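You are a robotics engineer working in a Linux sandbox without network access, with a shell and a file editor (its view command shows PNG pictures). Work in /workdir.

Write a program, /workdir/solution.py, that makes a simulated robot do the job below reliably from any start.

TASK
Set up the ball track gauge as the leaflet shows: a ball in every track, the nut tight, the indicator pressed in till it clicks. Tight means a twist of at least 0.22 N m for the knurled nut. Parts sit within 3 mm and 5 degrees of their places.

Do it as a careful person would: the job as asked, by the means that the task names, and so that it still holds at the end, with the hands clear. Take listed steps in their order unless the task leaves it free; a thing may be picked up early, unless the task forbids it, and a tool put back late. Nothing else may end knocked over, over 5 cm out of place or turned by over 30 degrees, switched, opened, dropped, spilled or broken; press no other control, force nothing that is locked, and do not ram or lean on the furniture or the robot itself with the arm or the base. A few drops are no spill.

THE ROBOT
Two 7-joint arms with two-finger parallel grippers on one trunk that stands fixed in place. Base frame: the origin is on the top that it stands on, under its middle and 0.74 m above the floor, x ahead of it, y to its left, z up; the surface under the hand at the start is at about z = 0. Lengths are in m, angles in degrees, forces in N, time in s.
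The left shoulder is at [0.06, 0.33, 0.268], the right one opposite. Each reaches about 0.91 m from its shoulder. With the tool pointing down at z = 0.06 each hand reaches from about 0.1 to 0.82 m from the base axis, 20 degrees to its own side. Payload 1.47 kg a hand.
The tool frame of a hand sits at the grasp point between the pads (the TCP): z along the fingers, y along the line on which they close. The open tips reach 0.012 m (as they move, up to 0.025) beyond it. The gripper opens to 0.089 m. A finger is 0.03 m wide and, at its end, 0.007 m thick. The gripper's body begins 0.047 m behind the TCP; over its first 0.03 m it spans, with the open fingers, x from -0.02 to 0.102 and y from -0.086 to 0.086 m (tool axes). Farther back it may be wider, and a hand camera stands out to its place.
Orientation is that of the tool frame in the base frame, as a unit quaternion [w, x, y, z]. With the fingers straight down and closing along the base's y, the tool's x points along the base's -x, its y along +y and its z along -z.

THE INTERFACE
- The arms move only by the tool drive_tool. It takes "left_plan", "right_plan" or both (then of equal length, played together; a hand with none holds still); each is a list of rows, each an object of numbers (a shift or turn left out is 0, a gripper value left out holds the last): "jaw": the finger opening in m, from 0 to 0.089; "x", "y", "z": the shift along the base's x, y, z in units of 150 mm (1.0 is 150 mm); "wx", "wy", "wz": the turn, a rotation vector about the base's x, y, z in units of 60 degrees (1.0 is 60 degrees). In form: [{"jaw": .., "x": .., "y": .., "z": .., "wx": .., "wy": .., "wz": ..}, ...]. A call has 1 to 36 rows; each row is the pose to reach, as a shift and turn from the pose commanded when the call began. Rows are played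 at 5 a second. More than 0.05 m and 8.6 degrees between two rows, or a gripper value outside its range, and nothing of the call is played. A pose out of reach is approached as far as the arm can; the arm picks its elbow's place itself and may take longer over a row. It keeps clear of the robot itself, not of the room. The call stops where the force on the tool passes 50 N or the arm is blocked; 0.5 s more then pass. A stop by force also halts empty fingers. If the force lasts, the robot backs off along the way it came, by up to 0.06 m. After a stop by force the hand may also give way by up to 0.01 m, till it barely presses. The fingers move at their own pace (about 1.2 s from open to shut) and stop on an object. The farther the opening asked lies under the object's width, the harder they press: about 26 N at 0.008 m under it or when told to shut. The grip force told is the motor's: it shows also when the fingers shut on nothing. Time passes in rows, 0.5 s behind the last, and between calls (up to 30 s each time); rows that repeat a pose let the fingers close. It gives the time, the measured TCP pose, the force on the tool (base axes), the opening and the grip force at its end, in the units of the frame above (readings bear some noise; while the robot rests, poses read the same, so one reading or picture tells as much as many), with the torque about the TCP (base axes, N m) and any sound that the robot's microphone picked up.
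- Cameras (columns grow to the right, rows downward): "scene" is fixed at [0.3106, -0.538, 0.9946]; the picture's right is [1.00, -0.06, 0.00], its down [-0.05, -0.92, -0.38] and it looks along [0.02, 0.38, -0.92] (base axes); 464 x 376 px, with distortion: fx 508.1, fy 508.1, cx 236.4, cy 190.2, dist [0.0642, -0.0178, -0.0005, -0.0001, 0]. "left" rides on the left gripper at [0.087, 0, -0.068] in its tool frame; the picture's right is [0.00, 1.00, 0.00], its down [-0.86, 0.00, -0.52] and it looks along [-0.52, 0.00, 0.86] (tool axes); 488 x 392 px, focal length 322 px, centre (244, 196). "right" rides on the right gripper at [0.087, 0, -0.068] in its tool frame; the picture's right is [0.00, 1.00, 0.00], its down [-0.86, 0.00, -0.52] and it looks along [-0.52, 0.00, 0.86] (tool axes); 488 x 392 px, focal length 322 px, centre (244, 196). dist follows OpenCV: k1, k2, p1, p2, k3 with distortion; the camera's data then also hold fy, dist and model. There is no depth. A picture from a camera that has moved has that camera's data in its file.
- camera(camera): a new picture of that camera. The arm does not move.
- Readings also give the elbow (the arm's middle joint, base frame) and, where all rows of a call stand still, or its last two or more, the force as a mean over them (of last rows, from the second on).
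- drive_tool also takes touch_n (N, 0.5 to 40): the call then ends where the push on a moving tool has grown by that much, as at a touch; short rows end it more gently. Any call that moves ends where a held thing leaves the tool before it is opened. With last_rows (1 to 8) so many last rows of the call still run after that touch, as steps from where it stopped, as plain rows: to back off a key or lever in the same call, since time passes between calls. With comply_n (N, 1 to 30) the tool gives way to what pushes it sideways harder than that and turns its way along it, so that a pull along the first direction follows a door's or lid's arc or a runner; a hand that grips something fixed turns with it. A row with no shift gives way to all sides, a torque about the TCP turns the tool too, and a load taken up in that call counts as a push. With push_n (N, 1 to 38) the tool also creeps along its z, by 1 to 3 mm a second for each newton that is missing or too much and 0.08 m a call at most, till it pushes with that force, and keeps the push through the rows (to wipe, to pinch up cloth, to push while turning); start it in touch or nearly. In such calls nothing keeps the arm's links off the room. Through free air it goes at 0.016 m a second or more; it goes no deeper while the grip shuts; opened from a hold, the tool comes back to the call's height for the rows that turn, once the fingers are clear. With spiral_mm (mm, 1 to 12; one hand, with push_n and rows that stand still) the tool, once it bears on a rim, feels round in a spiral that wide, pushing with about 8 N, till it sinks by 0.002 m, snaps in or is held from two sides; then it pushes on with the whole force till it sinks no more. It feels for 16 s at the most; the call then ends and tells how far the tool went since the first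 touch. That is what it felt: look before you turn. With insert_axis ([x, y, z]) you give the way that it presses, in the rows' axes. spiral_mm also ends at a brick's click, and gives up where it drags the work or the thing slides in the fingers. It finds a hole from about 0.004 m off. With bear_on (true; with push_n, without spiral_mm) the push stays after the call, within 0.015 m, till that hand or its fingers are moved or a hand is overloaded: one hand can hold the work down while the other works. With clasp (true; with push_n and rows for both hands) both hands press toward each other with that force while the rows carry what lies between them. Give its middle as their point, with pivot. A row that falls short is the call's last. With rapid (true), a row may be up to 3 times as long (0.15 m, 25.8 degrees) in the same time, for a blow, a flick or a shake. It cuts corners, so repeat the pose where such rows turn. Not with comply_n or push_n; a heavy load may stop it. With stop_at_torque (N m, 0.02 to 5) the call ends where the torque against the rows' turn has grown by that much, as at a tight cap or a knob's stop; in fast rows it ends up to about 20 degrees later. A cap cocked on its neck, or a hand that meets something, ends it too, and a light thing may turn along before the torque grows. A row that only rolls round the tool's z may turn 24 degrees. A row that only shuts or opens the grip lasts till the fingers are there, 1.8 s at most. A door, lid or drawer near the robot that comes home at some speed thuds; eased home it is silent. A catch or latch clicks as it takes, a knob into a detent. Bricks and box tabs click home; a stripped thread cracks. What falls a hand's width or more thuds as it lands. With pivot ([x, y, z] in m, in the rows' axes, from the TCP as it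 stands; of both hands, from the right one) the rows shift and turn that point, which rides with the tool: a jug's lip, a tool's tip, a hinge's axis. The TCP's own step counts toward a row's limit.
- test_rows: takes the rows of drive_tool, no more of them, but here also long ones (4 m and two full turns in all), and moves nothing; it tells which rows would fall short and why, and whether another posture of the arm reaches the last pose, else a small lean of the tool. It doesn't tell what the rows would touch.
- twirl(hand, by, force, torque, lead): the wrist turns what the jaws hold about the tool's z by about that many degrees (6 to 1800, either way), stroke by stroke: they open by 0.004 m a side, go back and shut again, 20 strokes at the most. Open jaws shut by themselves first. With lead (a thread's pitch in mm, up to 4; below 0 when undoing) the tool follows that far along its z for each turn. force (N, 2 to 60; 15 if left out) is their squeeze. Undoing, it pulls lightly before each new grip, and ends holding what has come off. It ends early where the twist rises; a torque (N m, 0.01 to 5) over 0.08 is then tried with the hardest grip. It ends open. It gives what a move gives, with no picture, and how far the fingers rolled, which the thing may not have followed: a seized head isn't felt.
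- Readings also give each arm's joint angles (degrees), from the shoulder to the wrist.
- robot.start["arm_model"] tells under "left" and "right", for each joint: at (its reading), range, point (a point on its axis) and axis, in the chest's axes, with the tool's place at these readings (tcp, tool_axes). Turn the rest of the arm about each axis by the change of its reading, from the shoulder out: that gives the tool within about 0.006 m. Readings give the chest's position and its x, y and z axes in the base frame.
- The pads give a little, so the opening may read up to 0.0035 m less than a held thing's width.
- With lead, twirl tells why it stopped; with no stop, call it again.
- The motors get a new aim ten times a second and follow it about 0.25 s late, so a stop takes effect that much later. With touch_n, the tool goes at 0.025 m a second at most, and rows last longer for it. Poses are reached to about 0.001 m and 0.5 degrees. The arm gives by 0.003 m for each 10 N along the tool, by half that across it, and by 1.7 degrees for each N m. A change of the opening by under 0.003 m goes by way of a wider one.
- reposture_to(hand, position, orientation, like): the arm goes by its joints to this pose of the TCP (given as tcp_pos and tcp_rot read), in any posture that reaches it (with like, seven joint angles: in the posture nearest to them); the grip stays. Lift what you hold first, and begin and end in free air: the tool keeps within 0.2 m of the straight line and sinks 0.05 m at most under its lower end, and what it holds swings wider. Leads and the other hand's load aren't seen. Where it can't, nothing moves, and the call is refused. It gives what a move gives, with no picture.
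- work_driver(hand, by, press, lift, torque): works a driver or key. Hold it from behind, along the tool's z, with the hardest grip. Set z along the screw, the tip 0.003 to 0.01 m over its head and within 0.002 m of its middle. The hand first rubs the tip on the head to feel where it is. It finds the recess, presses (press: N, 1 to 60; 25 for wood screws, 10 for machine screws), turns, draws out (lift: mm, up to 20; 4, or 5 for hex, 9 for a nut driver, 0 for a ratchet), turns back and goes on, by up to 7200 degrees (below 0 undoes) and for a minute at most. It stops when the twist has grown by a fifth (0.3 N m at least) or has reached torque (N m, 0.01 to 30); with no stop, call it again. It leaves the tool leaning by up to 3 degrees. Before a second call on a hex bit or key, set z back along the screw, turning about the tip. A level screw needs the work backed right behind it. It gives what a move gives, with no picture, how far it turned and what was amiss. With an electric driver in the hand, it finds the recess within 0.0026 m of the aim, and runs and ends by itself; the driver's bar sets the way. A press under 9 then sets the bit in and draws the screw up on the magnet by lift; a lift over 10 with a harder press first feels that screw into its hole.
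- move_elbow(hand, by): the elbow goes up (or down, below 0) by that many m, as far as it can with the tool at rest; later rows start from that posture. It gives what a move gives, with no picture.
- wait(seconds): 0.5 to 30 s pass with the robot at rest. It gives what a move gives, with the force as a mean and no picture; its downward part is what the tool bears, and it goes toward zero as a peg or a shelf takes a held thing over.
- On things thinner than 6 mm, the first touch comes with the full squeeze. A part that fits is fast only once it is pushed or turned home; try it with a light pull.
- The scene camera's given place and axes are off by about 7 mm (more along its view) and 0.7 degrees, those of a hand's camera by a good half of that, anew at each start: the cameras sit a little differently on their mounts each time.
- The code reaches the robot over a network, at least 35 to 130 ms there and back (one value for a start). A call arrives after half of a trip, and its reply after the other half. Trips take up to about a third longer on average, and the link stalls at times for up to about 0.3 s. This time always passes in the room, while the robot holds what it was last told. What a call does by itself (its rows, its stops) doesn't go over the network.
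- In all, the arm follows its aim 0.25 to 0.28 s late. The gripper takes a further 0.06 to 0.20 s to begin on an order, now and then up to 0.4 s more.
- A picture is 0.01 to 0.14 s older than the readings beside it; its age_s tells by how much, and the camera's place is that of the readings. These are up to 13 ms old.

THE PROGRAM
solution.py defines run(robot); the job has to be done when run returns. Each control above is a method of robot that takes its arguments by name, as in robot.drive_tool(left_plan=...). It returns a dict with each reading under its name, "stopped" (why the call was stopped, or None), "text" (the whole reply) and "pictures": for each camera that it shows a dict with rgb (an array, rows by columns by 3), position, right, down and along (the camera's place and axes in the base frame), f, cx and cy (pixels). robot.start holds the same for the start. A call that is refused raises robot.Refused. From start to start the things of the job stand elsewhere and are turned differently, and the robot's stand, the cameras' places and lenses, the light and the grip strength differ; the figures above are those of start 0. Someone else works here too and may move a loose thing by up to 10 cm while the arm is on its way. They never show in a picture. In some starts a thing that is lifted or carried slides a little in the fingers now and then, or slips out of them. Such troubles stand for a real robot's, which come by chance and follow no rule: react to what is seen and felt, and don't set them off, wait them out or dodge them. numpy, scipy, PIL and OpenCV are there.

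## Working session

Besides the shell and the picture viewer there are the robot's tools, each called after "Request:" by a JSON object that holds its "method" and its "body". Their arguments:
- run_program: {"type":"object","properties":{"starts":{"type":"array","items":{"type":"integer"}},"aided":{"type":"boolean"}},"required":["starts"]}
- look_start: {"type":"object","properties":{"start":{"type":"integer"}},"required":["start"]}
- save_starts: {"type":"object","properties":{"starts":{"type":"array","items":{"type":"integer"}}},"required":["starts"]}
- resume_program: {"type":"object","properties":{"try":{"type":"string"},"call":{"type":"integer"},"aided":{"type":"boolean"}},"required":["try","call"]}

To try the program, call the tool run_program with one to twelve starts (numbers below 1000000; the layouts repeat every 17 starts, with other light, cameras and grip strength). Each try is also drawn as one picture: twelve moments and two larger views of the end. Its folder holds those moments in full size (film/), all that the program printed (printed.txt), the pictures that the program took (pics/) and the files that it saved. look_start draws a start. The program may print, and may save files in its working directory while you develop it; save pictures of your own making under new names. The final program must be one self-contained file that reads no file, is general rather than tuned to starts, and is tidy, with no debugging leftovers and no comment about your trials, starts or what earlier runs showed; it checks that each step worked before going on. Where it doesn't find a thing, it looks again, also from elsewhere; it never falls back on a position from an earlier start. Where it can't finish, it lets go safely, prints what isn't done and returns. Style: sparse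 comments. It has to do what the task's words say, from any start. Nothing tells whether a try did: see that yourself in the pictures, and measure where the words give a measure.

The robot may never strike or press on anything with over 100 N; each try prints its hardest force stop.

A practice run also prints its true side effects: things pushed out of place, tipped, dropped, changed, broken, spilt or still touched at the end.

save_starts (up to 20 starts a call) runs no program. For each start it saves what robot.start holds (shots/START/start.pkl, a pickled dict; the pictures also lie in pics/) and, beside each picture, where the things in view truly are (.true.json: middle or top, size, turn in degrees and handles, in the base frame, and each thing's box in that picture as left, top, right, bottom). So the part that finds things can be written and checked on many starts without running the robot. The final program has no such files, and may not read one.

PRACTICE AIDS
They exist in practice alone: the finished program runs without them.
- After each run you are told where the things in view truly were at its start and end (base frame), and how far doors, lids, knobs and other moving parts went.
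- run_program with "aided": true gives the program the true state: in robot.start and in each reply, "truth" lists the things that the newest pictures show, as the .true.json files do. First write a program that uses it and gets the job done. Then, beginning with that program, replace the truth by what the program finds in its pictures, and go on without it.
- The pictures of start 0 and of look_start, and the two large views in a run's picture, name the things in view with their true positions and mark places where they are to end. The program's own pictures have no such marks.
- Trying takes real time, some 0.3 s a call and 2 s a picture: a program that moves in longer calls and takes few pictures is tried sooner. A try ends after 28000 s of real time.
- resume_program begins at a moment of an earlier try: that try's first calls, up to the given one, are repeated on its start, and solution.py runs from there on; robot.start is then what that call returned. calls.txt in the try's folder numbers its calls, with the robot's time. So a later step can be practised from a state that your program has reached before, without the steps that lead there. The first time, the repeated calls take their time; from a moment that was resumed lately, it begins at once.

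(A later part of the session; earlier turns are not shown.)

```bash
cd /workdir; ls; ls dev; cat dev/build.sh; wc -l dev/*.py
```

```text
dev
pics
runs
shots
solution.py
start0
view
ba.py
ba2.py
ba3.py
build.sh
core.py
debug.py
e1.py
e2.py
e3.py
e4.py
e5.py
e6.py
e7.py
e8.py
ev.py
ex.py
geo.py
kin.py
lg.sh
lib0.py
m1.py
m10.py
m11.py
m2.py
m3.py
m4.py
m5.py
m6.py
m7.py
m8.py
m9.py
mont.py
off.py
offt.py
samples.py
scan.py
show.py
task.py
task_v1.py
task_v2.py
task_v3.py
things.py
things_v2.py
things_v3.py
truth.py
vision.py
vision_v2.py
x1.py
x2.py
x3.py
x4.py
#!/bin/bash
cd /workdir; cat dev/core.py dev/vision.py dev/things.py dev/task.py > /tmp/all.py
if [ $# -eq 0 ]; then grep -v '^ *note(' /tmp/all.py > solution.py; else cat /tmp/all.py "$@" > solution.py; fi
python3 -c "import ast;ast.parse(open('/workdir/solution.py').read())"; python3 -m pyflakes solution.py 2>/dev/null; wc -l solution.py
    42 dev/ba.py
    75 dev/ba2.py
    49 dev/ba3.py
   175 dev/core.py
    83 dev/debug.py
    12 dev/e1.py
    34 dev/e2.py
    30 dev/e3.py
    32 dev/e4.py
    41 dev/e5.py
    16 dev/e6.py
    10 dev/e7.py
     8 dev/e8.py
    23 dev/ev.py
    14 dev/ex.py
    48 dev/geo.py
    23 dev/kin.py
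    62 dev/lib0.py
    19 dev/m1.py
     9 dev/m10.py
    25 dev/m11.py
    14 dev/m2.py
    21 dev/m3.py
    14 dev/m4.py
    22 dev/m5.py
    16 dev/m6.py
    21 dev/m7.py
    11 dev/m8.py
     8 dev/m9.py
    12 dev/mont.py
    42 dev/off.py
    12 dev/offt.py
    13 dev/samples.py
    52 dev/scan.py
     8 dev/show.py
   641 dev/task.py
   338 dev/task_v1.py
   532 dev/task_v2.py
   569 dev/task_v3.py
   148 dev/things.py
   113 dev/things_v2.py
   135 dev/things_v3.py
     9 dev/truth.py
   278 dev/vision.py
   241 dev/vision_v2.py
    34 dev/x1.py
    44 dev/x2.py
    28 dev/x3.py
    34 dev/x4.py
  4240 total
```

```bash
cd /workdir; cat dev/core.py dev/vision.py
```

```text
"""Sets up the ball track gauge: cone, six balls, cover, knurled nut, indicator."""
import heapq
import re
from contextlib import suppress
from functools import cached_property
from itertools import product
from typing import NamedTuple

import cv2
import numpy as np
from scipy.ndimage import gaussian_filter, map_coordinates, maximum_filter
from scipy.spatial.transform import Rotation

UP = np.array([0.0, 0.0, 1.0])
CAMERA_AT = np.array([0.0864, 0.0, -0.0678])
CAMERA_AXES = np.array([[0.0, -0.85584, -0.51723], [1.0, 0.0, 0.0], [0.0, -0.51723, 0.85584]])


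class Trouble(Exception):
    pass


def norm(v):
    return float(np.linalg.norm(v))


def first(items):
    return items[0]


def turn(vector):
    return Rotation.from_rotvec(vector, degrees=True).as_matrix()


def turn_of(matrix):
    return Rotation.from_matrix(matrix).as_rotvec(degrees=True)


def spoke(angle):
    return np.array([np.cos(np.radians(angle)), np.sin(np.radians(angle)), 0.0])


def bearing(v):
    return float(np.degrees(np.arctan2(v[1], v[0])))


def at_height(p, z):
    return p * np.array([1.0, 1.0, 0.0]) + UP * z


def upright(yaw, pitch=0.0):
    """Tool axes with the fingers down and the camera facing along yaw; pitch swings the fingers that way."""
    return turn(UP * yaw) @ turn([0.0, 180.0 - pitch, 0.0])


def swing(a, b):
    """The shortest turn from direction a to direction b."""
    axis = np.cross(a, b)
    return axis * np.degrees(np.arctan2(norm(axis), a @ b)) / max(norm(axis), 1e-9)


def tip_reach(opening):
    """How far the finger tips stand beyond the TCP; the fingers ride on 55 mm links."""
    return np.sqrt(0.055 ** 2 - (opening / 2 - 0.0085) ** 2) - 0.030


class Arm:
    """One arm, moved in absolute poses."""

    def __init__(self, robot, side):
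        self.robot, self.side, self.reply = robot, side, robot.start
        self.base = at_height(np.add(robot.start["chest position"], robot.start["arm_model"][side]["point"][0]), 0.0)
        self.heard = ""
        self.sync()

    def read(self, name):
        return np.array(self.reply[f"{self.side}_{name}"], float)

    @property
    def pos(self):
        return self.read("tcp_pos")

    @property
    def rot(self):
        return Rotation.from_quat(np.roll(self.read("tcp_rot"), -1)).as_matrix()

    @property
    def opening(self):
        return float(self.read("gripper_width"))

    def sync(self):
        self.p, self.R = self.pos, self.rot

    def take(self, reply):
        self.reply = reply
        self.heard += " ".join(line for line in reply["text"].splitlines() if line.startswith("heard"))

    def heading(self, p):
        return bearing(p - self.base)

    def polar(self, p, R):
        """Heading, radius, height, wrist roll and lean: a straight line in these keeps off the arm's foot and stops."""
        heading, lean = self.heading(p), swing(-UP, R[:, 2])
        roll = (bearing(-(turn(-lean) @ R)[:, 0]) - heading) % 360
        return np.r_[heading, norm((p - self.base)[:2]), p[2], roll, (turn(-UP * heading) @ lean)[:2]]

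    def pose(self, q):
        lean = turn(UP * q[0]) @ np.r_[q[4:], 0.0]
        return self.base + q[1] * spoke(q[0]) + q[2] * UP, turn(lean) @ upright(q[0] + q[3])

    def path(self, goals, step=0.04, start=None):
        poses, here = [], start or (self.p, self.R)
        for goal in goals:
            a, b = self.polar(*here), self.polar(*goal)
            d = np.abs(b - a)
            length = norm([np.radians(d[0]) * max(a[1], b[1]), d[1], d[2]])
            count = int(np.ceil(max(length / step, (abs((b - a)[[0, 3]].sum()) + norm(d[4:]) + 0.6 * d[0]) / 7.5, 1)))
            for t in np.arange(1, count + 1) / count:
                p, R = self.pose(a + (b - a) * t)
                poses.append((here[0] + (goal[0] - here[0]) * t if length < 0.12 else p, R))
            here = goal
        return poses

    def rows(self, poses, jaw=None):
        names = ("x", "y", "z", "wx", "wy", "wz")
        rows = [dict(zip(names, np.r_[(p - self.p) / 0.15, turn_of(R @ self.R.T) / 60].tolist())) for p, R in poses]
        return {f"{self.side}_plan": rows if jaw is None else [dict(row, jaw=float(jaw)) for row in rows]}

    def play(self, poses, jaw=None, **options):
        """True if the hand got to the last pose."""
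        while poses:
            count = 1
            while count < min(len(poses), 36) and norm(turn_of(poses[count][1] @ self.R.T)) < 170:
                count += 1
            self.take(self.robot.drive_tool(**self.rows(poses[:count], jaw), **options))
            (self.p, self.R), poses = poses[count - 1], poses[count:]
            clipped, miss = "out of reach" in self.reply["text"], norm(self.pos - self.p)
            if self.reply["stopped"] or clipped or miss > 0.012 or "push_n" in options:
                self.sync()
            if self.reply["stopped"] or (clipped and miss > 0.004):
                return False
        return True

    def move(self, p=None, R=None, step=0.04, rest=1, **options):
        goal = (self.p if p is None else np.array(p, float), self.R if R is None else R)
        return self.play(self.path([goal], step) + [goal] * rest, **options)

    def settle(self, within=0.001, tries=3):
        """Works off the joints' dead band by the pose readings."""
        p, R = self.p, self.R
        for _ in range(tries):
            miss, twist = p - self.pos, turn_of(R @ self.rot.T)
            if norm(miss * [1, 1, 0.7]) < within and norm(twist) < 0.6:
                break
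            if not self.play([(p + 0.7 * miss, turn(0.7 * twist * (norm(twist) > 0.3)) @ R)]):
                return False
            self.p, self.R = p, R
        return True

    def set_jaw(self, opening):
        self.play([(self.p, self.R)], jaw=opening)
        if abs(self.opening - opening) > 0.002:
            self.play([(self.p, self.R)] * 2, jaw=opening)
        return self.opening

    def reaches(self, goals):
        """Whether the arm can follow the last stretch of this way."""
        poses = self.path(goals)
        poses = poses[::-1][::-(-len(poses) // 36)][::-1]
        text = self.robot.test_rows(**self.rows(poses))["text"]
        return all(int(row) < len(poses) - 3 for row in re.findall(r"\d+", text.partition("fall short")[2].partition("(")[0]))

    def aim_camera(self, target, distance, roll=180.0, pitch=-31.1):
        R = upright(self.heading(target) + roll, pitch)
        return target - R @ (CAMERA_AXES[:, 2] * distance + CAMERA_AT), R


def loop(size, z, count=16, phase=0.0):
    """Points round a level circle (size is a radius) or rectangle (two half sizes)."""
    angles = (np.arange(count) + 0.5 + phase) * 2 * np.pi / count
    unit = np.c_[np.cos(angles), np.sin(angles)]
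    if np.ndim(size):
        unit /= np.abs(unit).max(1, keepdims=True)
    return np.c_[unit * size, np.full(count, z)]


def finger_sections(opening, side):
    """Cross-sections of a finger in the tool frame, from the tip to the knuckle."""
    steps = ((0.0, 0.0075), (0.012, 0.012), (0.040, 0.020), (0.055, 0.045), (0.075, 0.060))
    return np.array([[[x, side * (opening / 2 + y), tip_reach(opening) - up]
                      for x in (-0.015, 0.0, 0.015) for y in (0.0, thick)] for up, thick in steps])


class Solid(NamedTuple):
    """An upright cylinder (size is its radius) or box (two half sizes)."""
    size: object
    low: float
    high: float
    at: tuple = (0.0, 0.0, 0.0)

    def gap(self, points):
        x, y, z = np.moveaxis(points - self.at, -1, 0)
        sides = [np.abs(x) - self.size[0], np.abs(y) - self.size[1]] if np.ndim(self.size) else [np.hypot(x, y) - self.size]
        out = np.array(sides + [np.maximum(self.low - z, z - self.high)])
        return np.linalg.norm(np.maximum(out, 0), axis=0) + np.minimum(out.max(0), 0)

    def outline(self, eye):
        """Pairs of neighbouring points along its rims and upright edges."""
        count, eye = 8 * int(np.clip(np.max(self.size) / 0.002, 2, 12)), eye - self.at
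        pairs = [np.stack([loop(self.size, z, count), loop(self.size, z, count, 0.01)], 1) for z in {self.low, self.high}]
        if np.ndim(self.size):
            corners = loop(self.size, 0.0, 4)
        else:
            half = np.degrees(np.arccos(self.size / max(norm(eye[:2]), self.size)))
            corners = [self.size * spoke(bearing(eye) + side * half) for side in (-1, 1)]
        pairs += [[[c + UP * z, c + UP * (z + 1e-4)]] for c in corners for z in np.arange(self.low + 0.001, self.high, 0.002)]
        return np.concatenate(pairs) + self.at


class Thing:
    """Solids with a pose. The colour named by cue sets the inner points off from the outer ones; level is its z at rest."""

    def __init__(self, name, solids, cue=None, inner=None, outer=None, yaws=(0,), tilt=0.0, level=0.0):
        self.name, self.solids, self.cue, self.inner, self.outer = name, [Solid(*s) for s in solids], cue, inner, outer
        self.turns, self.level = [turn(UP * yaw) @ turn([tilt, 0.0, 0.0]) for yaw in yaws], level
        self.pos, self.R = None, self.turns[0]
        self.top = max(solid.high for solid in self.solids)

    def world(self, points):
        return self.pos + points @ self.R.T

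    @property
    def middle(self):
        return self.world(UP * self.top / 2)

    def gap(self, points):
        """Signed distance of points from the thing."""
        local = (points - self.pos) @ self.R
        return np.min([solid.gap(local) for solid in self.solids], 0)

    def shell(self):
        """Points on the rims, in the thing's frame."""
        return np.concatenate([loop(solid.size, z, 12) + solid.at for solid in self.solids for z in (solid.low, solid.high)])

    def outline(self, eye):
        """The pairs of points on the edges that show from eye, in the thing's frame."""
        pairs = np.concatenate([solid.outline((eye - self.pos) @ self.R) for solid in self.solids])
        points = self.world(pairs[:, 0])
        ways = (eye - points) / np.linalg.norm(eye - points, axis=1, keepdims=True)
        rays = points[:, None] + ways[:, None] * np.geomspace(0.0005, 0.09, 22)[:, None]
        return pairs[self.gap(rays).min(1) > -1e-4]


class Sight:
    """What is learnt about the hand camera: its shift and turn on the mount, and the table's colour in it."""

    def __init__(self):
        self.offset, self.slack, self.tint = np.zeros(6), 20, np.zeros(3)

    def learn_tint(self, views):
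        pixels = np.concatenate([view.rgb[::4, ::4][view.clear[::4, ::4] > 0] for view in views])
        logs = np.log(pixels[(pixels.max(1) < 250) & (pixels.min(1) > 40)] + 8)
        self.tint = np.median(logs - logs.mean(1, keepdims=True), 0)


class View:
    """One picture of the hand camera, with the fingers masked out."""

    def __init__(self, picture, sight, opening):
        self.sight, self.f, self.centre = sight, picture["f"], np.array([picture["cx"], picture["cy"]]) - 0.5
        self.given_at = np.array(picture["position"], float)
        self.given_axes = Rotation.from_matrix(np.array([picture[k] for k in ("right", "down", "along")]).T).as_matrix()
        self.tool_R = self.given_axes @ CAMERA_AXES.T
        self.tool_p = self.given_at - self.tool_R @ CAMERA_AT
        self.rgb = cv2.GaussianBlur(np.asarray(picture["rgb"], np.float32), (0, 0), 0.7)
        self.clear, self.known_ridges = np.pad(np.ones(np.subtract(self.rgb.shape[:2], 2), np.uint8), 1), {}
        for side in (-1, 1):
            sections = self.tool_p + finger_sections(opening, side) @ self.tool_R.T
            for pair in zip(sections, sections[1:]):
                self.hide(np.concatenate(pair), sight.slack)

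    @property
    def eye(self):
        return self.given_at + self.given_axes @ self.sight.offset[:3]

    def depth(self, points):
        return (points - self.eye) @ self.given_axes[:, 2]

    def project(self, points, offset=None):
        offset = self.sight.offset if offset is None else offset
        local = ((points - self.given_at) @ self.given_axes - offset[:3]) @ turn(offset[3:])
        return local[..., :2] / np.maximum(local[..., 2:], 1e-3) * self.f + self.centre

    def ground(self, uv):
        """The point on the table that a pixel looks at."""
        way = self.given_axes @ turn(self.sight.offset[3:]) @ np.r_[(uv - self.centre) / self.f, 1.0]
        return self.eye - way * self.eye[2] / way[2]

    def hide(self, points, margin):
        points = points[self.depth(points) > 0.02]
        if len(points) > 2:
            hull = cv2.convexHull(self.project(points).round().astype(np.int32))
            cv2.fillPoly(self.clear, [hull], 0)
            cv2.polylines(self.clear, [hull], True, 0, 2 * margin)

    def hide_behind(self, thing):
        """Masks out a thing's topmost solid."""
        if thing.pos is not None:
            solid = thing.solids[-1]
            self.hide(thing.world(np.vstack([loop(solid.size, z, 80) for z in (solid.low, solid.high)]) + solid.at), 5)

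    def pixels(self, uv):
        """Nearest rows and columns, and whether they show the scene."""
        u, v = np.moveaxis(np.clip(uv + 0.5, 0, np.subtract(self.clear.shape[::-1], 1)).astype(np.intp), -1, 0)
        return (v, u), self.clear[v, u] > 0

    def colours(self, points):
        index, shown = self.pixels(self.project(points))
        return np.where(shown[..., None], np.log(self.rgb[index] + 20), np.nan)

    @cached_property
    def cues(self):
        """Maps of how strongly each colour shows."""
        r, g, b = np.moveaxis(np.log(cv2.GaussianBlur(self.rgb, (0, 0), 0.8) + 8) - self.sight.tint, -1, 0)
        shades = {"gold": (g - b - 0.1) / 0.2, "red": (r - g + np.minimum(b - g, 0) - 0.06) / 0.2,
                  "blue": (b - r - 0.3) / 0.2, "grey": (b - r - 0.02) / 0.06}
        cues, light = {name: np.clip(shade, 0, 1) for name, shade in shades.items()}, (r + g + b) / 1.2
        dark = np.median(light[self.clear > 0]) - light
        return dict(cues, light=light, dark=dark, plain=1 - np.max([cues["gold"], cues["red"], cues["blue"], dark - 1], 0))

    def sample(self, cue, points):
        """A colour's strength where the points show, NaN where they don't."""
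        index, shown = self.pixels(self.project(points))
        return np.where(shown, self.cues[cue][index], np.nan)

    def normals(self, pairs):
        along = self.project(pairs[:, 1]) - self.project(pairs[:, 0])
        return along[:, ::-1] * [1, -1] / (np.linalg.norm(along, axis=1, keepdims=True) + 1e-12)

    def ridges(self, slack):
        """For edges in 18 directions, maps of their strength within slack pixels; NaN where the scene doesn't show."""
        if slack not in self.known_ridges:
            down, right = np.gradient(np.log(cv2.GaussianBlur(self.rgb, (0, 0), 1.0) + 25), axis=(0, 1))
            slopes = np.array([np.linalg.norm(right * x + down * y, axis=-1) for x, y, _ in map(spoke, range(0, 180, 10))])
            ridges = np.tanh(np.maximum(slopes - 1.5 * np.roll(slopes, 9, 0), 0) / 0.07).astype(np.float32)
            self.known_ridges[slack] = np.where(self.clear > 0, maximum_filter(ridges, (1, 2 * slack + 1, 2 * slack + 1)), np.nan)
        return self.known_ridges[slack]

    def edge_strength(self, pairs, shifts, slack):
        """How strong an edge runs along each pair of points after each shift."""
        middle, normal, (rows, columns) = pairs[:, 0].mean(0), self.normals(pairs), self.clear.shape
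        uv, moves = self.project(pairs[:, 0]) + 0.5, self.project(middle + shifts) - self.project(middle)
        u, v = (np.clip(uv[:, k] + moves[:, k, None], 0, size - 1).astype(int) for k, size in enumerate((columns, rows)))
        ways = np.round(np.degrees(np.arctan2(normal[:, 1], normal[:, 0])) / 10).astype(int) % 18
        return self.ridges(slack).take((ways * rows + v) * columns + u)

    def changes(self, old, hue):
        """The strengths and places of the two spots, best of this hue, with most edges that an older view from here lacks."""
        corners = np.array([self.ground(self.centre + step) for step in loop(150.0, 0.0, 4)[:, :2]])
        warp = cv2.getPerspectiveTransform(*(view.project(corners).astype(np.float32) for view in (old, self)))
        before = [cv2.warpPerspective(ridge, warp, self.clear.shape[::-1], borderValue=1.0) for ridge in old.ridges(2)]
        fresh = np.nan_to_num((self.ridges(0) - before).max(0) - 0.15).clip(0) * (old.clear > 0)
        width = 0.012 * self.f / self.depth(self.ground(self.centre))
        weight = width * gaussian_filter(fresh, width) * (0.25 + gaussian_filter(self.cues[hue].clip(0, 1), width / 2))
        peaks = np.argwhere(weight == maximum_filter(weight, int(4 * width)))
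        return [(weight[v, u], self.ground([u, v])) for v, u in peaks[np.argsort(-weight[tuple(peaks.T)])[:2]]]

    def edges(self, pairs, reach):
        """For each pair of points: the normal in the picture, the nearest strong edge along it, and its weight."""
        uv, normal = self.project(pairs[:, 0]), self.normals(pairs)
        steps = np.arange(-reach - 1.5, reach + 1.6, 0.5)
        line = uv[:, None] + normal[:, None] * steps[:, None]
        colour = np.stack([map_coordinates(self.rgb[..., k], line.T[::-1], order=1).T for k in range(3)], -1)
        slope = np.linalg.norm(colour[:, 4:] - colour[:, :-4], axis=-1)
        before, here, after = slope[:, :-2], slope[:, 1:-1], slope[:, 2:]
        merit = np.sqrt(here) * (here >= np.maximum(before, after)) * np.exp(-0.5 * (steps[3:-3] / reach) ** 2)
        best = (np.arange(len(uv)), merit.argmax(1))
        shift = steps[3:-3][best[1]] + 0.25 * (after - before)[best] / np.maximum((2 * here - before - after)[best], 1e-3)
        weight = np.clip(here[best] / (colour.mean((1, 2)) + 30) / 0.15 - 0.4, 0, 1) * (merit[best] > 0)
        shown = self.pixels(line[:, [2, -3]])[1].all(1)
        return shown, normal, uv + normal * np.clip(shift, -reach, reach)[:, None], weight


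def grid(centre, half, step):
    offsets = np.mgrid[-half:half + 1e-9:step, -half:half + 1e-9:step].reshape(2, -1).T
    return centre + np.c_[offsets, np.zeros(len(offsets))]


def search(thing, views, places, turns):
    """Puts the thing where its colour stands out best from its surroundings; gives that contrast, 1 at most."""
    best = -1.0
    for R in turns:
        total, count = 0.0, 0.3 * len(thing.inner)
        for view in views:
            inner, outer = (view.sample(thing.cue, places[:, None] + ring @ R.T) for ring in (thing.inner, thing.outer))
            contrast = np.clip(inner - outer, -1, 1)
            total, count = total + np.nansum(contrast, 1), count + np.isfinite(contrast).sum(1)
        score = total / count
        if score.max() > best:
            best, near = score.max(), np.linalg.norm(places - places[score.argmax()], axis=1) < 0.015
            thing.pos, thing.R = places[near & (score >= best - 0.03)].mean(0), R
    return best


def match(thing, views, shifts, slack=0):
    """The mean strength of the edges along the thing's outline after each shift."""
    strength = np.hstack([view.edge_strength(thing.world(thing.outline(view.eye)), shifts, slack) for view in views])
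    return np.nansum(strength, 1) / (np.isfinite(strength).sum(1) + 0.1 * strength.shape[1] + 1)


def align(thing, views, shifts, slack=0):
    score = match(thing, views, shifts, slack)
    thing.pos = thing.pos + shifts[score.argmax()]
    return float(score.max())


def fit(thing, views, spread, axes=np.eye(3), camera_spread=(0.0,) * 6, reaches=(4, 2.5, 2)):
    """Lays the thing's outline on the edges in the views; gives the share of it that lies on edges.

    spread is how far it may shift along and turn about the given axes, camera_spread the same for the camera's mount.
    """
    sight, pos, R, middle = views[0].sight, thing.pos, thing.R, UP * thing.top / 2
    scale, offset = np.r_[spread, camera_spread], sight.offset
    free = np.eye(12)[scale > 0] * scale

    def state(x):
        change = x @ free
        turned = turn(axes @ change[3:6]) @ R
        return pos + axes @ change[:3] + (R - turned) @ middle, turned, offset + change[6:]

    def misses(x):
        p, turned, mount = state(x)
        return np.concatenate([((view.project(p + points @ turned.T, mount) - edge) * normal).sum(1)
                               for view, points, normal, edge in found])

    x = np.zeros(len(free))
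    for reach in reaches:
        found, weights = [], []
        for view in views:
            pairs = thing.outline(view.eye)
            shown, normal, edge, weight = view.edges(thing.world(pairs), reach)
            found.append((view, pairs[shown, 0], normal[shown], edge[shown]))
            weights.append(weight[shown])
        weights = np.concatenate(weights)
        if len(weights) < 10:
            return 0.0
        for _ in range(4):
            miss = misses(x)
            slopes = np.array([misses(x + 1e-3 * unit) - miss for unit in np.eye(len(x))]) / 1e-3
            pulls = slopes * weights / (1 + (miss / (0.3 * reach)) ** 2)
            x = x - np.linalg.solve(pulls @ slopes.T + np.eye(len(x)), pulls @ miss + x)
        thing.pos, thing.R, sight.offset = state(x)
    return float(np.mean(weights * (np.abs(misses(x)) < 1.2)))
```

```bash
cd /workdir; cat dev/things.py; cat dev/debug.py
```

```text
TRACKS = (69, 111, 189, 231, 309, 351)
TRACK_RADIUS, RING_TOP, POST_TOP = 0.028, 0.044, 0.0875
PEDESTALS = [(x, y, 0.0) for x in (-0.042, 0.0, 0.042) for y in (-0.021, 0.021)]
BALL_RADIUS, BALL_LEVEL = 0.007, 0.0183
NUT_TORQUE = 0.3


class Grip(NamedTuple):
    """A way to hold a part: its width there, the height of the finger tips on it, and the end they come from (1 is the top)."""
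    width: float
    tips: float
    end: int = 1
    play: float = 0.022

    @property
    def opening(self):
        return self.width + self.play


class Part(Thing):
    """A round thing to pick up: its first grip mounts it, with its foot at seat; it may be let go at the tilts in rests."""
    tumbles = np.split(np.array([turn(UP * 137.5 * k) @ turn([0, np.degrees(np.arccos(1 - k / 59.5)), 0]) for k in range(120)]), 3)
    leeway, proof = (0.004, 0.004, 0.004, 15, 15, 0), 0.56

    def __init__(self, name, grips, rests, seat, *shape, **more):
        super().__init__(name, *shape, **more)
        self.grips, self.rests, self.seat = [Grip(*grip) for grip in grips], rests, seat
        self.astray, self.pedestal, self.hue = False, None, self.cue if self.cue in ("gold", "red", "dark") else "plain"

    def lay(self, middle, R):
        self.pos, self.R = middle - R[:, 2] * self.top / 2, R

    def mounts(self, grip, slant):
        """Whether the part can go on the gauge in this grasp."""
        return grip == self.grips[0] and abs(slant) < 38

    def tips_at(self, grip, way):
        """Leaning fingers stand back by their leading corner."""
        axis = self.R[:, 2]
        across = way - axis * (way @ axis)
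        return self.pos + axis * (grip.tips + grip.end * 0.015 * norm(across)) + 0.010 * across

    def grasp_point(self, grip, R):
        """The TCP's place for a grasp with these tool axes, the finger tips kept off the table."""
        tips = self.tips_at(grip, R[:, 2])
        tips[2] = max(tips[2], 0.0015 + 0.015 * abs(R[2, 0]) + 0.5 * grip.opening * abs(R[2, 1]))
        return tips - R[:, 2] * tip_reach(grip.width)


class Ball(Part):
    tumbles, leeway, proof = [[np.eye(3)]], (0.004, 0.004, 0, 0, 0, 0), 0.46

    def __init__(self, pedestal):
        super().__init__("ball", [(2 * BALL_RADIUS, 0.002, 1, 0.016)], (), 0.033, [(BALL_RADIUS, 0.0, 2 * BALL_RADIUS)],
                         inner=loop(0.003, BALL_RADIUS))
        self.pedestal = pedestal

    def shell(self):
        return np.vstack([loop(BALL_RADIUS * np.sin(a), BALL_RADIUS * (1 - np.cos(a)), 8) for a in np.radians([0, 45, 90])])

    def tips_at(self, grip, way):
        return self.pos + UP * BALL_RADIUS + way * (BALL_RADIUS - grip.tips)

    def disc(self, eye, radius, count=32, phase=0.0):
        """A circle round the ball's middle, square to the line of sight, in the ball's frame."""
        way = (eye - self.pos) @ self.R - UP * BALL_RADIUS
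        return UP * BALL_RADIUS + loop(radius, 0.0, count, phase) @ turn(swing(UP, way / norm(way))).T

    def outline(self, eye):
        return np.stack([self.disc(eye, BALL_RADIUS), self.disc(eye, BALL_RADIUS, phase=0.01)], 1)


class Bench:
    """The things on the table, sized as their edges show in pictures."""

    def __init__(self):
        self.gauge = Thing("gauge", [((0.0648, 0.0548), 0.0003, 0.0169), (0.0397, 0.0169, 0.0435), (0.0062, 0.0169, 0.086)],
                           "dark", loop((0.056, 0.047), 0.016, 24), loop((0.078, 0.068), 0.008, 24), yaws=range(0, 180, 12))
        self.leaflet = Thing("leaflet", [((0.21, 0.158), -0.002, 0.0)], "grey", loop((0.195, 0.143), 0.0, 40),
                             loop((0.225, 0.173), 0.0, 40), yaws=range(0, 360, 5), tilt=57.0, level=0.1325)
        self.stand = Thing("ball stand", [((0.065, 0.0433), 0.0003, 0.0119)] + [(0.007, 0.0119, 0.0183, at) for at in PEDESTALS],
                           "blue", loop((0.059, 0.037), 0.008, 24), loop((0.076, 0.054), 0.005, 24), yaws=range(0, 180, 12))
        self.cone = Part("cone", [(0.022, 0.032), (0.056, -0.003), (0.056, 0.018, -1)], (0, 20, 40, 119), 0.018,
                         [(0.0064, 0.0, 0.0), (0.0281, 0.0003, 0.0133), (0.0208, 0.0133, 0.0266), (0.011, 0.0266, 0.0434),
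                          (0.0064, 0.0434, 0.0434)], "gold", loop(0.018, 0.018), loop(0.044, 0.012))
        self.cover = Part("cover", [(0.034, 0.007), (0.062, 0.013, -1)], (0, 20, 45, 67, 180), 0.0475,
                          [(0.0114, 0.0, 0.0), (0.0168, 0.0, 0.0), (0.0309, 0.0005, 0.0046), (0.0168, 0.0046, 0.0198),
                           (0.0114, 0.0206, 0.0206)], "red", loop(0.0145, 0.013), loop(0.029, 0.010))
        self.nut = Part("nut", [(0.0335, 0.004), (0.0335, 0.018, -1)], (0, 20, 40, 90, 100, 180), 0.069,
                        [(0.0064, 0.0, 0.0), (0.013, 0.0, 0.0037), (0.0163, 0.0037, 0.0156), (0.0064, 0.0156, 0.0156)],
                        "dark", loop(0.012, 0.012), loop(0.026, 0.009))
        self.indicator = Part("indicator", [(0.0406, 0.016), (0.0406, 0.034, -1)], (43, 60, 90, 100, 180), 0.0765,
                              [(0.003, 0.0, 0.014), (0.0065, 0.014, 0.0171), (0.0202, 0.0171, 0.027), (0.0203, 0.027, 0.0311),
                               (0.0181, 0.033, 0.033)], "light", loop(0.013, 0.033), loop(0.024, 0.030), level=0.014)
        self.balls = [Ball(np.add(at, UP * BALL_LEVEL)) for at in PEDESTALS]
        self.block = Thing("indicator stand", [((0.03, 0.03), 0.0003, 0.0095), (0.010, 0.0095, 0.026)], "dark",
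                           loop((0.026, 0.026), 0.009, 24), loop((0.036, 0.036), 0.005, 24), yaws=range(0, 90, 6))
        self.ears = Thing("gauge's ears", [((0.089, 0.012), 0.0, 0.009)])
        self.mast = Thing("mast", [(0.050, 0.0, 0.09), ((0.09, 0.027), 0.09, 0.107, (-0.015, 0.0, 0.0))])
        self.mast.pos = np.zeros(3)
        self.wall = Thing("room behind the leaflet", [((1.0, 0.1), 0.0, 1.0, (0.0, 0.23, 0.0))])
        self.other_arm = Thing("left arm", [(0.065, 0.0, 0.35)])

    def things(self, but=()):
        every = (self.gauge, self.leaflet, self.stand, self.cone, self.cover, self.nut, self.indicator,
                 self.block, self.ears, self.mast, self.wall, self.other_arm, *self.balls)
        return [thing for thing in every if thing.pos is not None and thing not in but]

    def company(self, thing):
        """The thing and what shares its place."""
        return (thing, *self.balls) + {self.indicator: (self.block,), self.gauge: (self.ears,)}.get(thing, ())

    def assembly(self):
        """The gauge and what sits on its post."""
        return [thing for thing in self.things() if norm((thing.pos - self.gauge.pos)[:2]) < 0.01]

    def follow(self, thing):
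        """Brings what goes with a thing to its new pose."""
        if thing is self.gauge:
            self.ears.pos, self.ears.R = thing.pos, thing.R
        elif thing is self.leaflet:
            self.wall.pos, self.wall.R = at_height(thing.pos, 0.0), turn(UP * bearing(thing.R[:, 0]))
        elif thing is self.stand:
            for ball in self.balls:
                ball.pos = ball.pos if ball.pedestal is None else thing.world(ball.pedestal)

    def gap(self, points, but=()):
        return np.min([thing.gap(points) for thing in self.things(but)], 0, initial=1.0)

    def landing(self, start, end):
        """Where the line from start to end, on the table, first comes close to something."""
        points = np.linspace(start, end, 200)
        return points[np.argmax(np.minimum(self.gap(points, (self.mast, self.leaflet, self.wall, self.other_arm)), points[:, 2] - 0.007) < 0.008)]

    def misfit(self, part, shifts):
        """How far the part would hover over, or sink into, what it lies on after each shift; it may be threaded on."""
        points = part.world(part.shell()) + shifts[:, None]
        gap = np.abs(np.minimum(self.gap(points, (part, self.mast, self.wall, self.other_arm)), points[..., 2]).min(1))
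        homes = [(self.gauge, part.seat)] + [(self.block, part.level)] * (part is self.indicator)
        for thing, level in homes:
            offsets = part.middle + shifts - thing.world(UP * (level + part.top / 2))
            gap[(np.linalg.norm(offsets[:, :2], axis=1) < 0.004) & (np.abs(offsets[:, 2] - 0.002) < 0.005)] = 0.0
        return gap

    def track(self, angle, radius=TRACK_RADIUS, z=0.033):
        return self.gauge.world(radius * spoke(angle) + z * UP)


# ---- development only ----
import pickle, time, sys, traceback
np.set_printoptions(precision=2, suppress=True, linewidth=200)
LOG, VIEWS, STATE, JOINTS = [], [], {}, []
NAMES = {'cone': 'gauge cone', 'cover': 'ball cover', 'nut': 'knurled nut', 'indicator': 'round indicator', 'ball': 'steel ball'}


def _fmt(w):
    if isinstance(w, Thing):
        s = f"{w.name} {np.round(w.pos * 1e3, 1) if w.pos is not None else None}"
        T = STATE.get('truth') or []
        T = T['things'] if isinstance(T, dict) else T
        c = [np.array(t['centre']) for t in T if t['name'] == NAMES.get(w.name, w.name)]
        if c and w.pos is not None:
            mid = w.middle
            s += f" err{np.round((mid - min(c, key=lambda c: norm(c - mid))) * 1e3, 1)}"
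        return s
    return f"{w:.2f}" if isinstance(w, float) else str(w)


def _log(*what):
    LOG.append(f"{STATE.get('clock', 0):6.1f} c{STATE.get('calls', 0)} v{len(VIEWS) - 1} " + " ".join(_fmt(w) for w in what))


class _Robot:
    def __init__(self, robot):
        self._r, self.start, self.Refused = robot, robot.start, robot.Refused

    def __getattr__(self, name):
        def call(**kw):
            reply = getattr(self._r, name)(**kw)
            STATE['calls'] = STATE.get('calls', 0) + 1
            side = 'left' if 'left_plan' in kw or kw.get('hand') == 'left' else 'right'
            STATE['clock'] = reply.get('clock', STATE.get('clock', 0))
            if name == 'camera':
                STATE['truth'] = reply.get('truth')
                job = STATE['job']
                pic = dict(reply['pictures'][kw['camera']])
                pic['rgb'] = cv2.imencode('.png', np.asarray(pic['rgb'])[..., ::-1])[1]
                stack = [f.name for f in traceback.extract_stack()]
                VIEWS.append(dict(pic=pic, opening=job.hand.opening, truth=reply.get('truth'), offset=job.eyes.sight.offset, tint=job.eyes.sight.tint,
                                  tag='/'.join(stack[stack.index('_run') + 1 if '_run' in stack else -6:-1]), held=job.hand.held and job.hand.held.name, hold=job.hand.hold,
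                                  things=[(t.name, t.pos, t.R) for t in job.bench.things()], call=STATE['calls']))
            else:
                std = ('clock', 'left_', 'right_', 'chest', 'left joints', 'right joints', 'head pan')
                extra = [l for l in reply['text'].split('\n') if l and not l.startswith(std)]
                if 'right_joint angles' in reply:
                    STATE['q'] = reply['right_joint angles']
                    JOINTS.append((STATE['calls'], name, reply['right_tcp_pos'], reply['right_joint angles'], reply['left_joint angles']))
                if extra and (name != 'test_rows' or 'short' in reply['text']):
                    _log('  ', name, ','.join(f'{k}={v}' for k, v in kw.items() if 'plan' not in k and k not in ('insert_axis', 'hand')), ' | '.join(extra).replace('the commanded pose is now the measured one','').replace(' (1 is at the shoulder)','').replace('the right tool went since the first touch','went').replace('right hand','')[:110 if name == 'test_rows' else 200],
                         *([side, np.array(reply[side + '_tcp_pos']) * 1e3, 'F', reply[side + '_wrist_force'], 'w', str(reply[side + '_gripper_width'])] if 'right_tcp_pos' in reply else []))
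            return reply
        return call


_init, _run, _print = Job.__init__, run, print


def _new(self, robot):
    STATE['job'] = self
    _init(self, robot)


def print(*a):
    _log('PRINT', *a)
    _print(*a)


Job.__init__, note = _new, _log


def run(robot):
    try:
        _run(_Robot(robot))
    except Exception:
        print(traceback.format_exc(limit=-3)[-700:])
    _print('cpu %.0f' % time.process_time(), 'clock', STATE.get('clock'), 'calls', STATE.get('calls'), 'views', len(VIEWS))
    open('log.txt', 'w').write('\n'.join(LOG) + '\n')
    pickle.dump(VIEWS, open('views.pkl', 'wb'))
    pickle.dump(JOINTS, open('joints.pkl', 'wb'))
```

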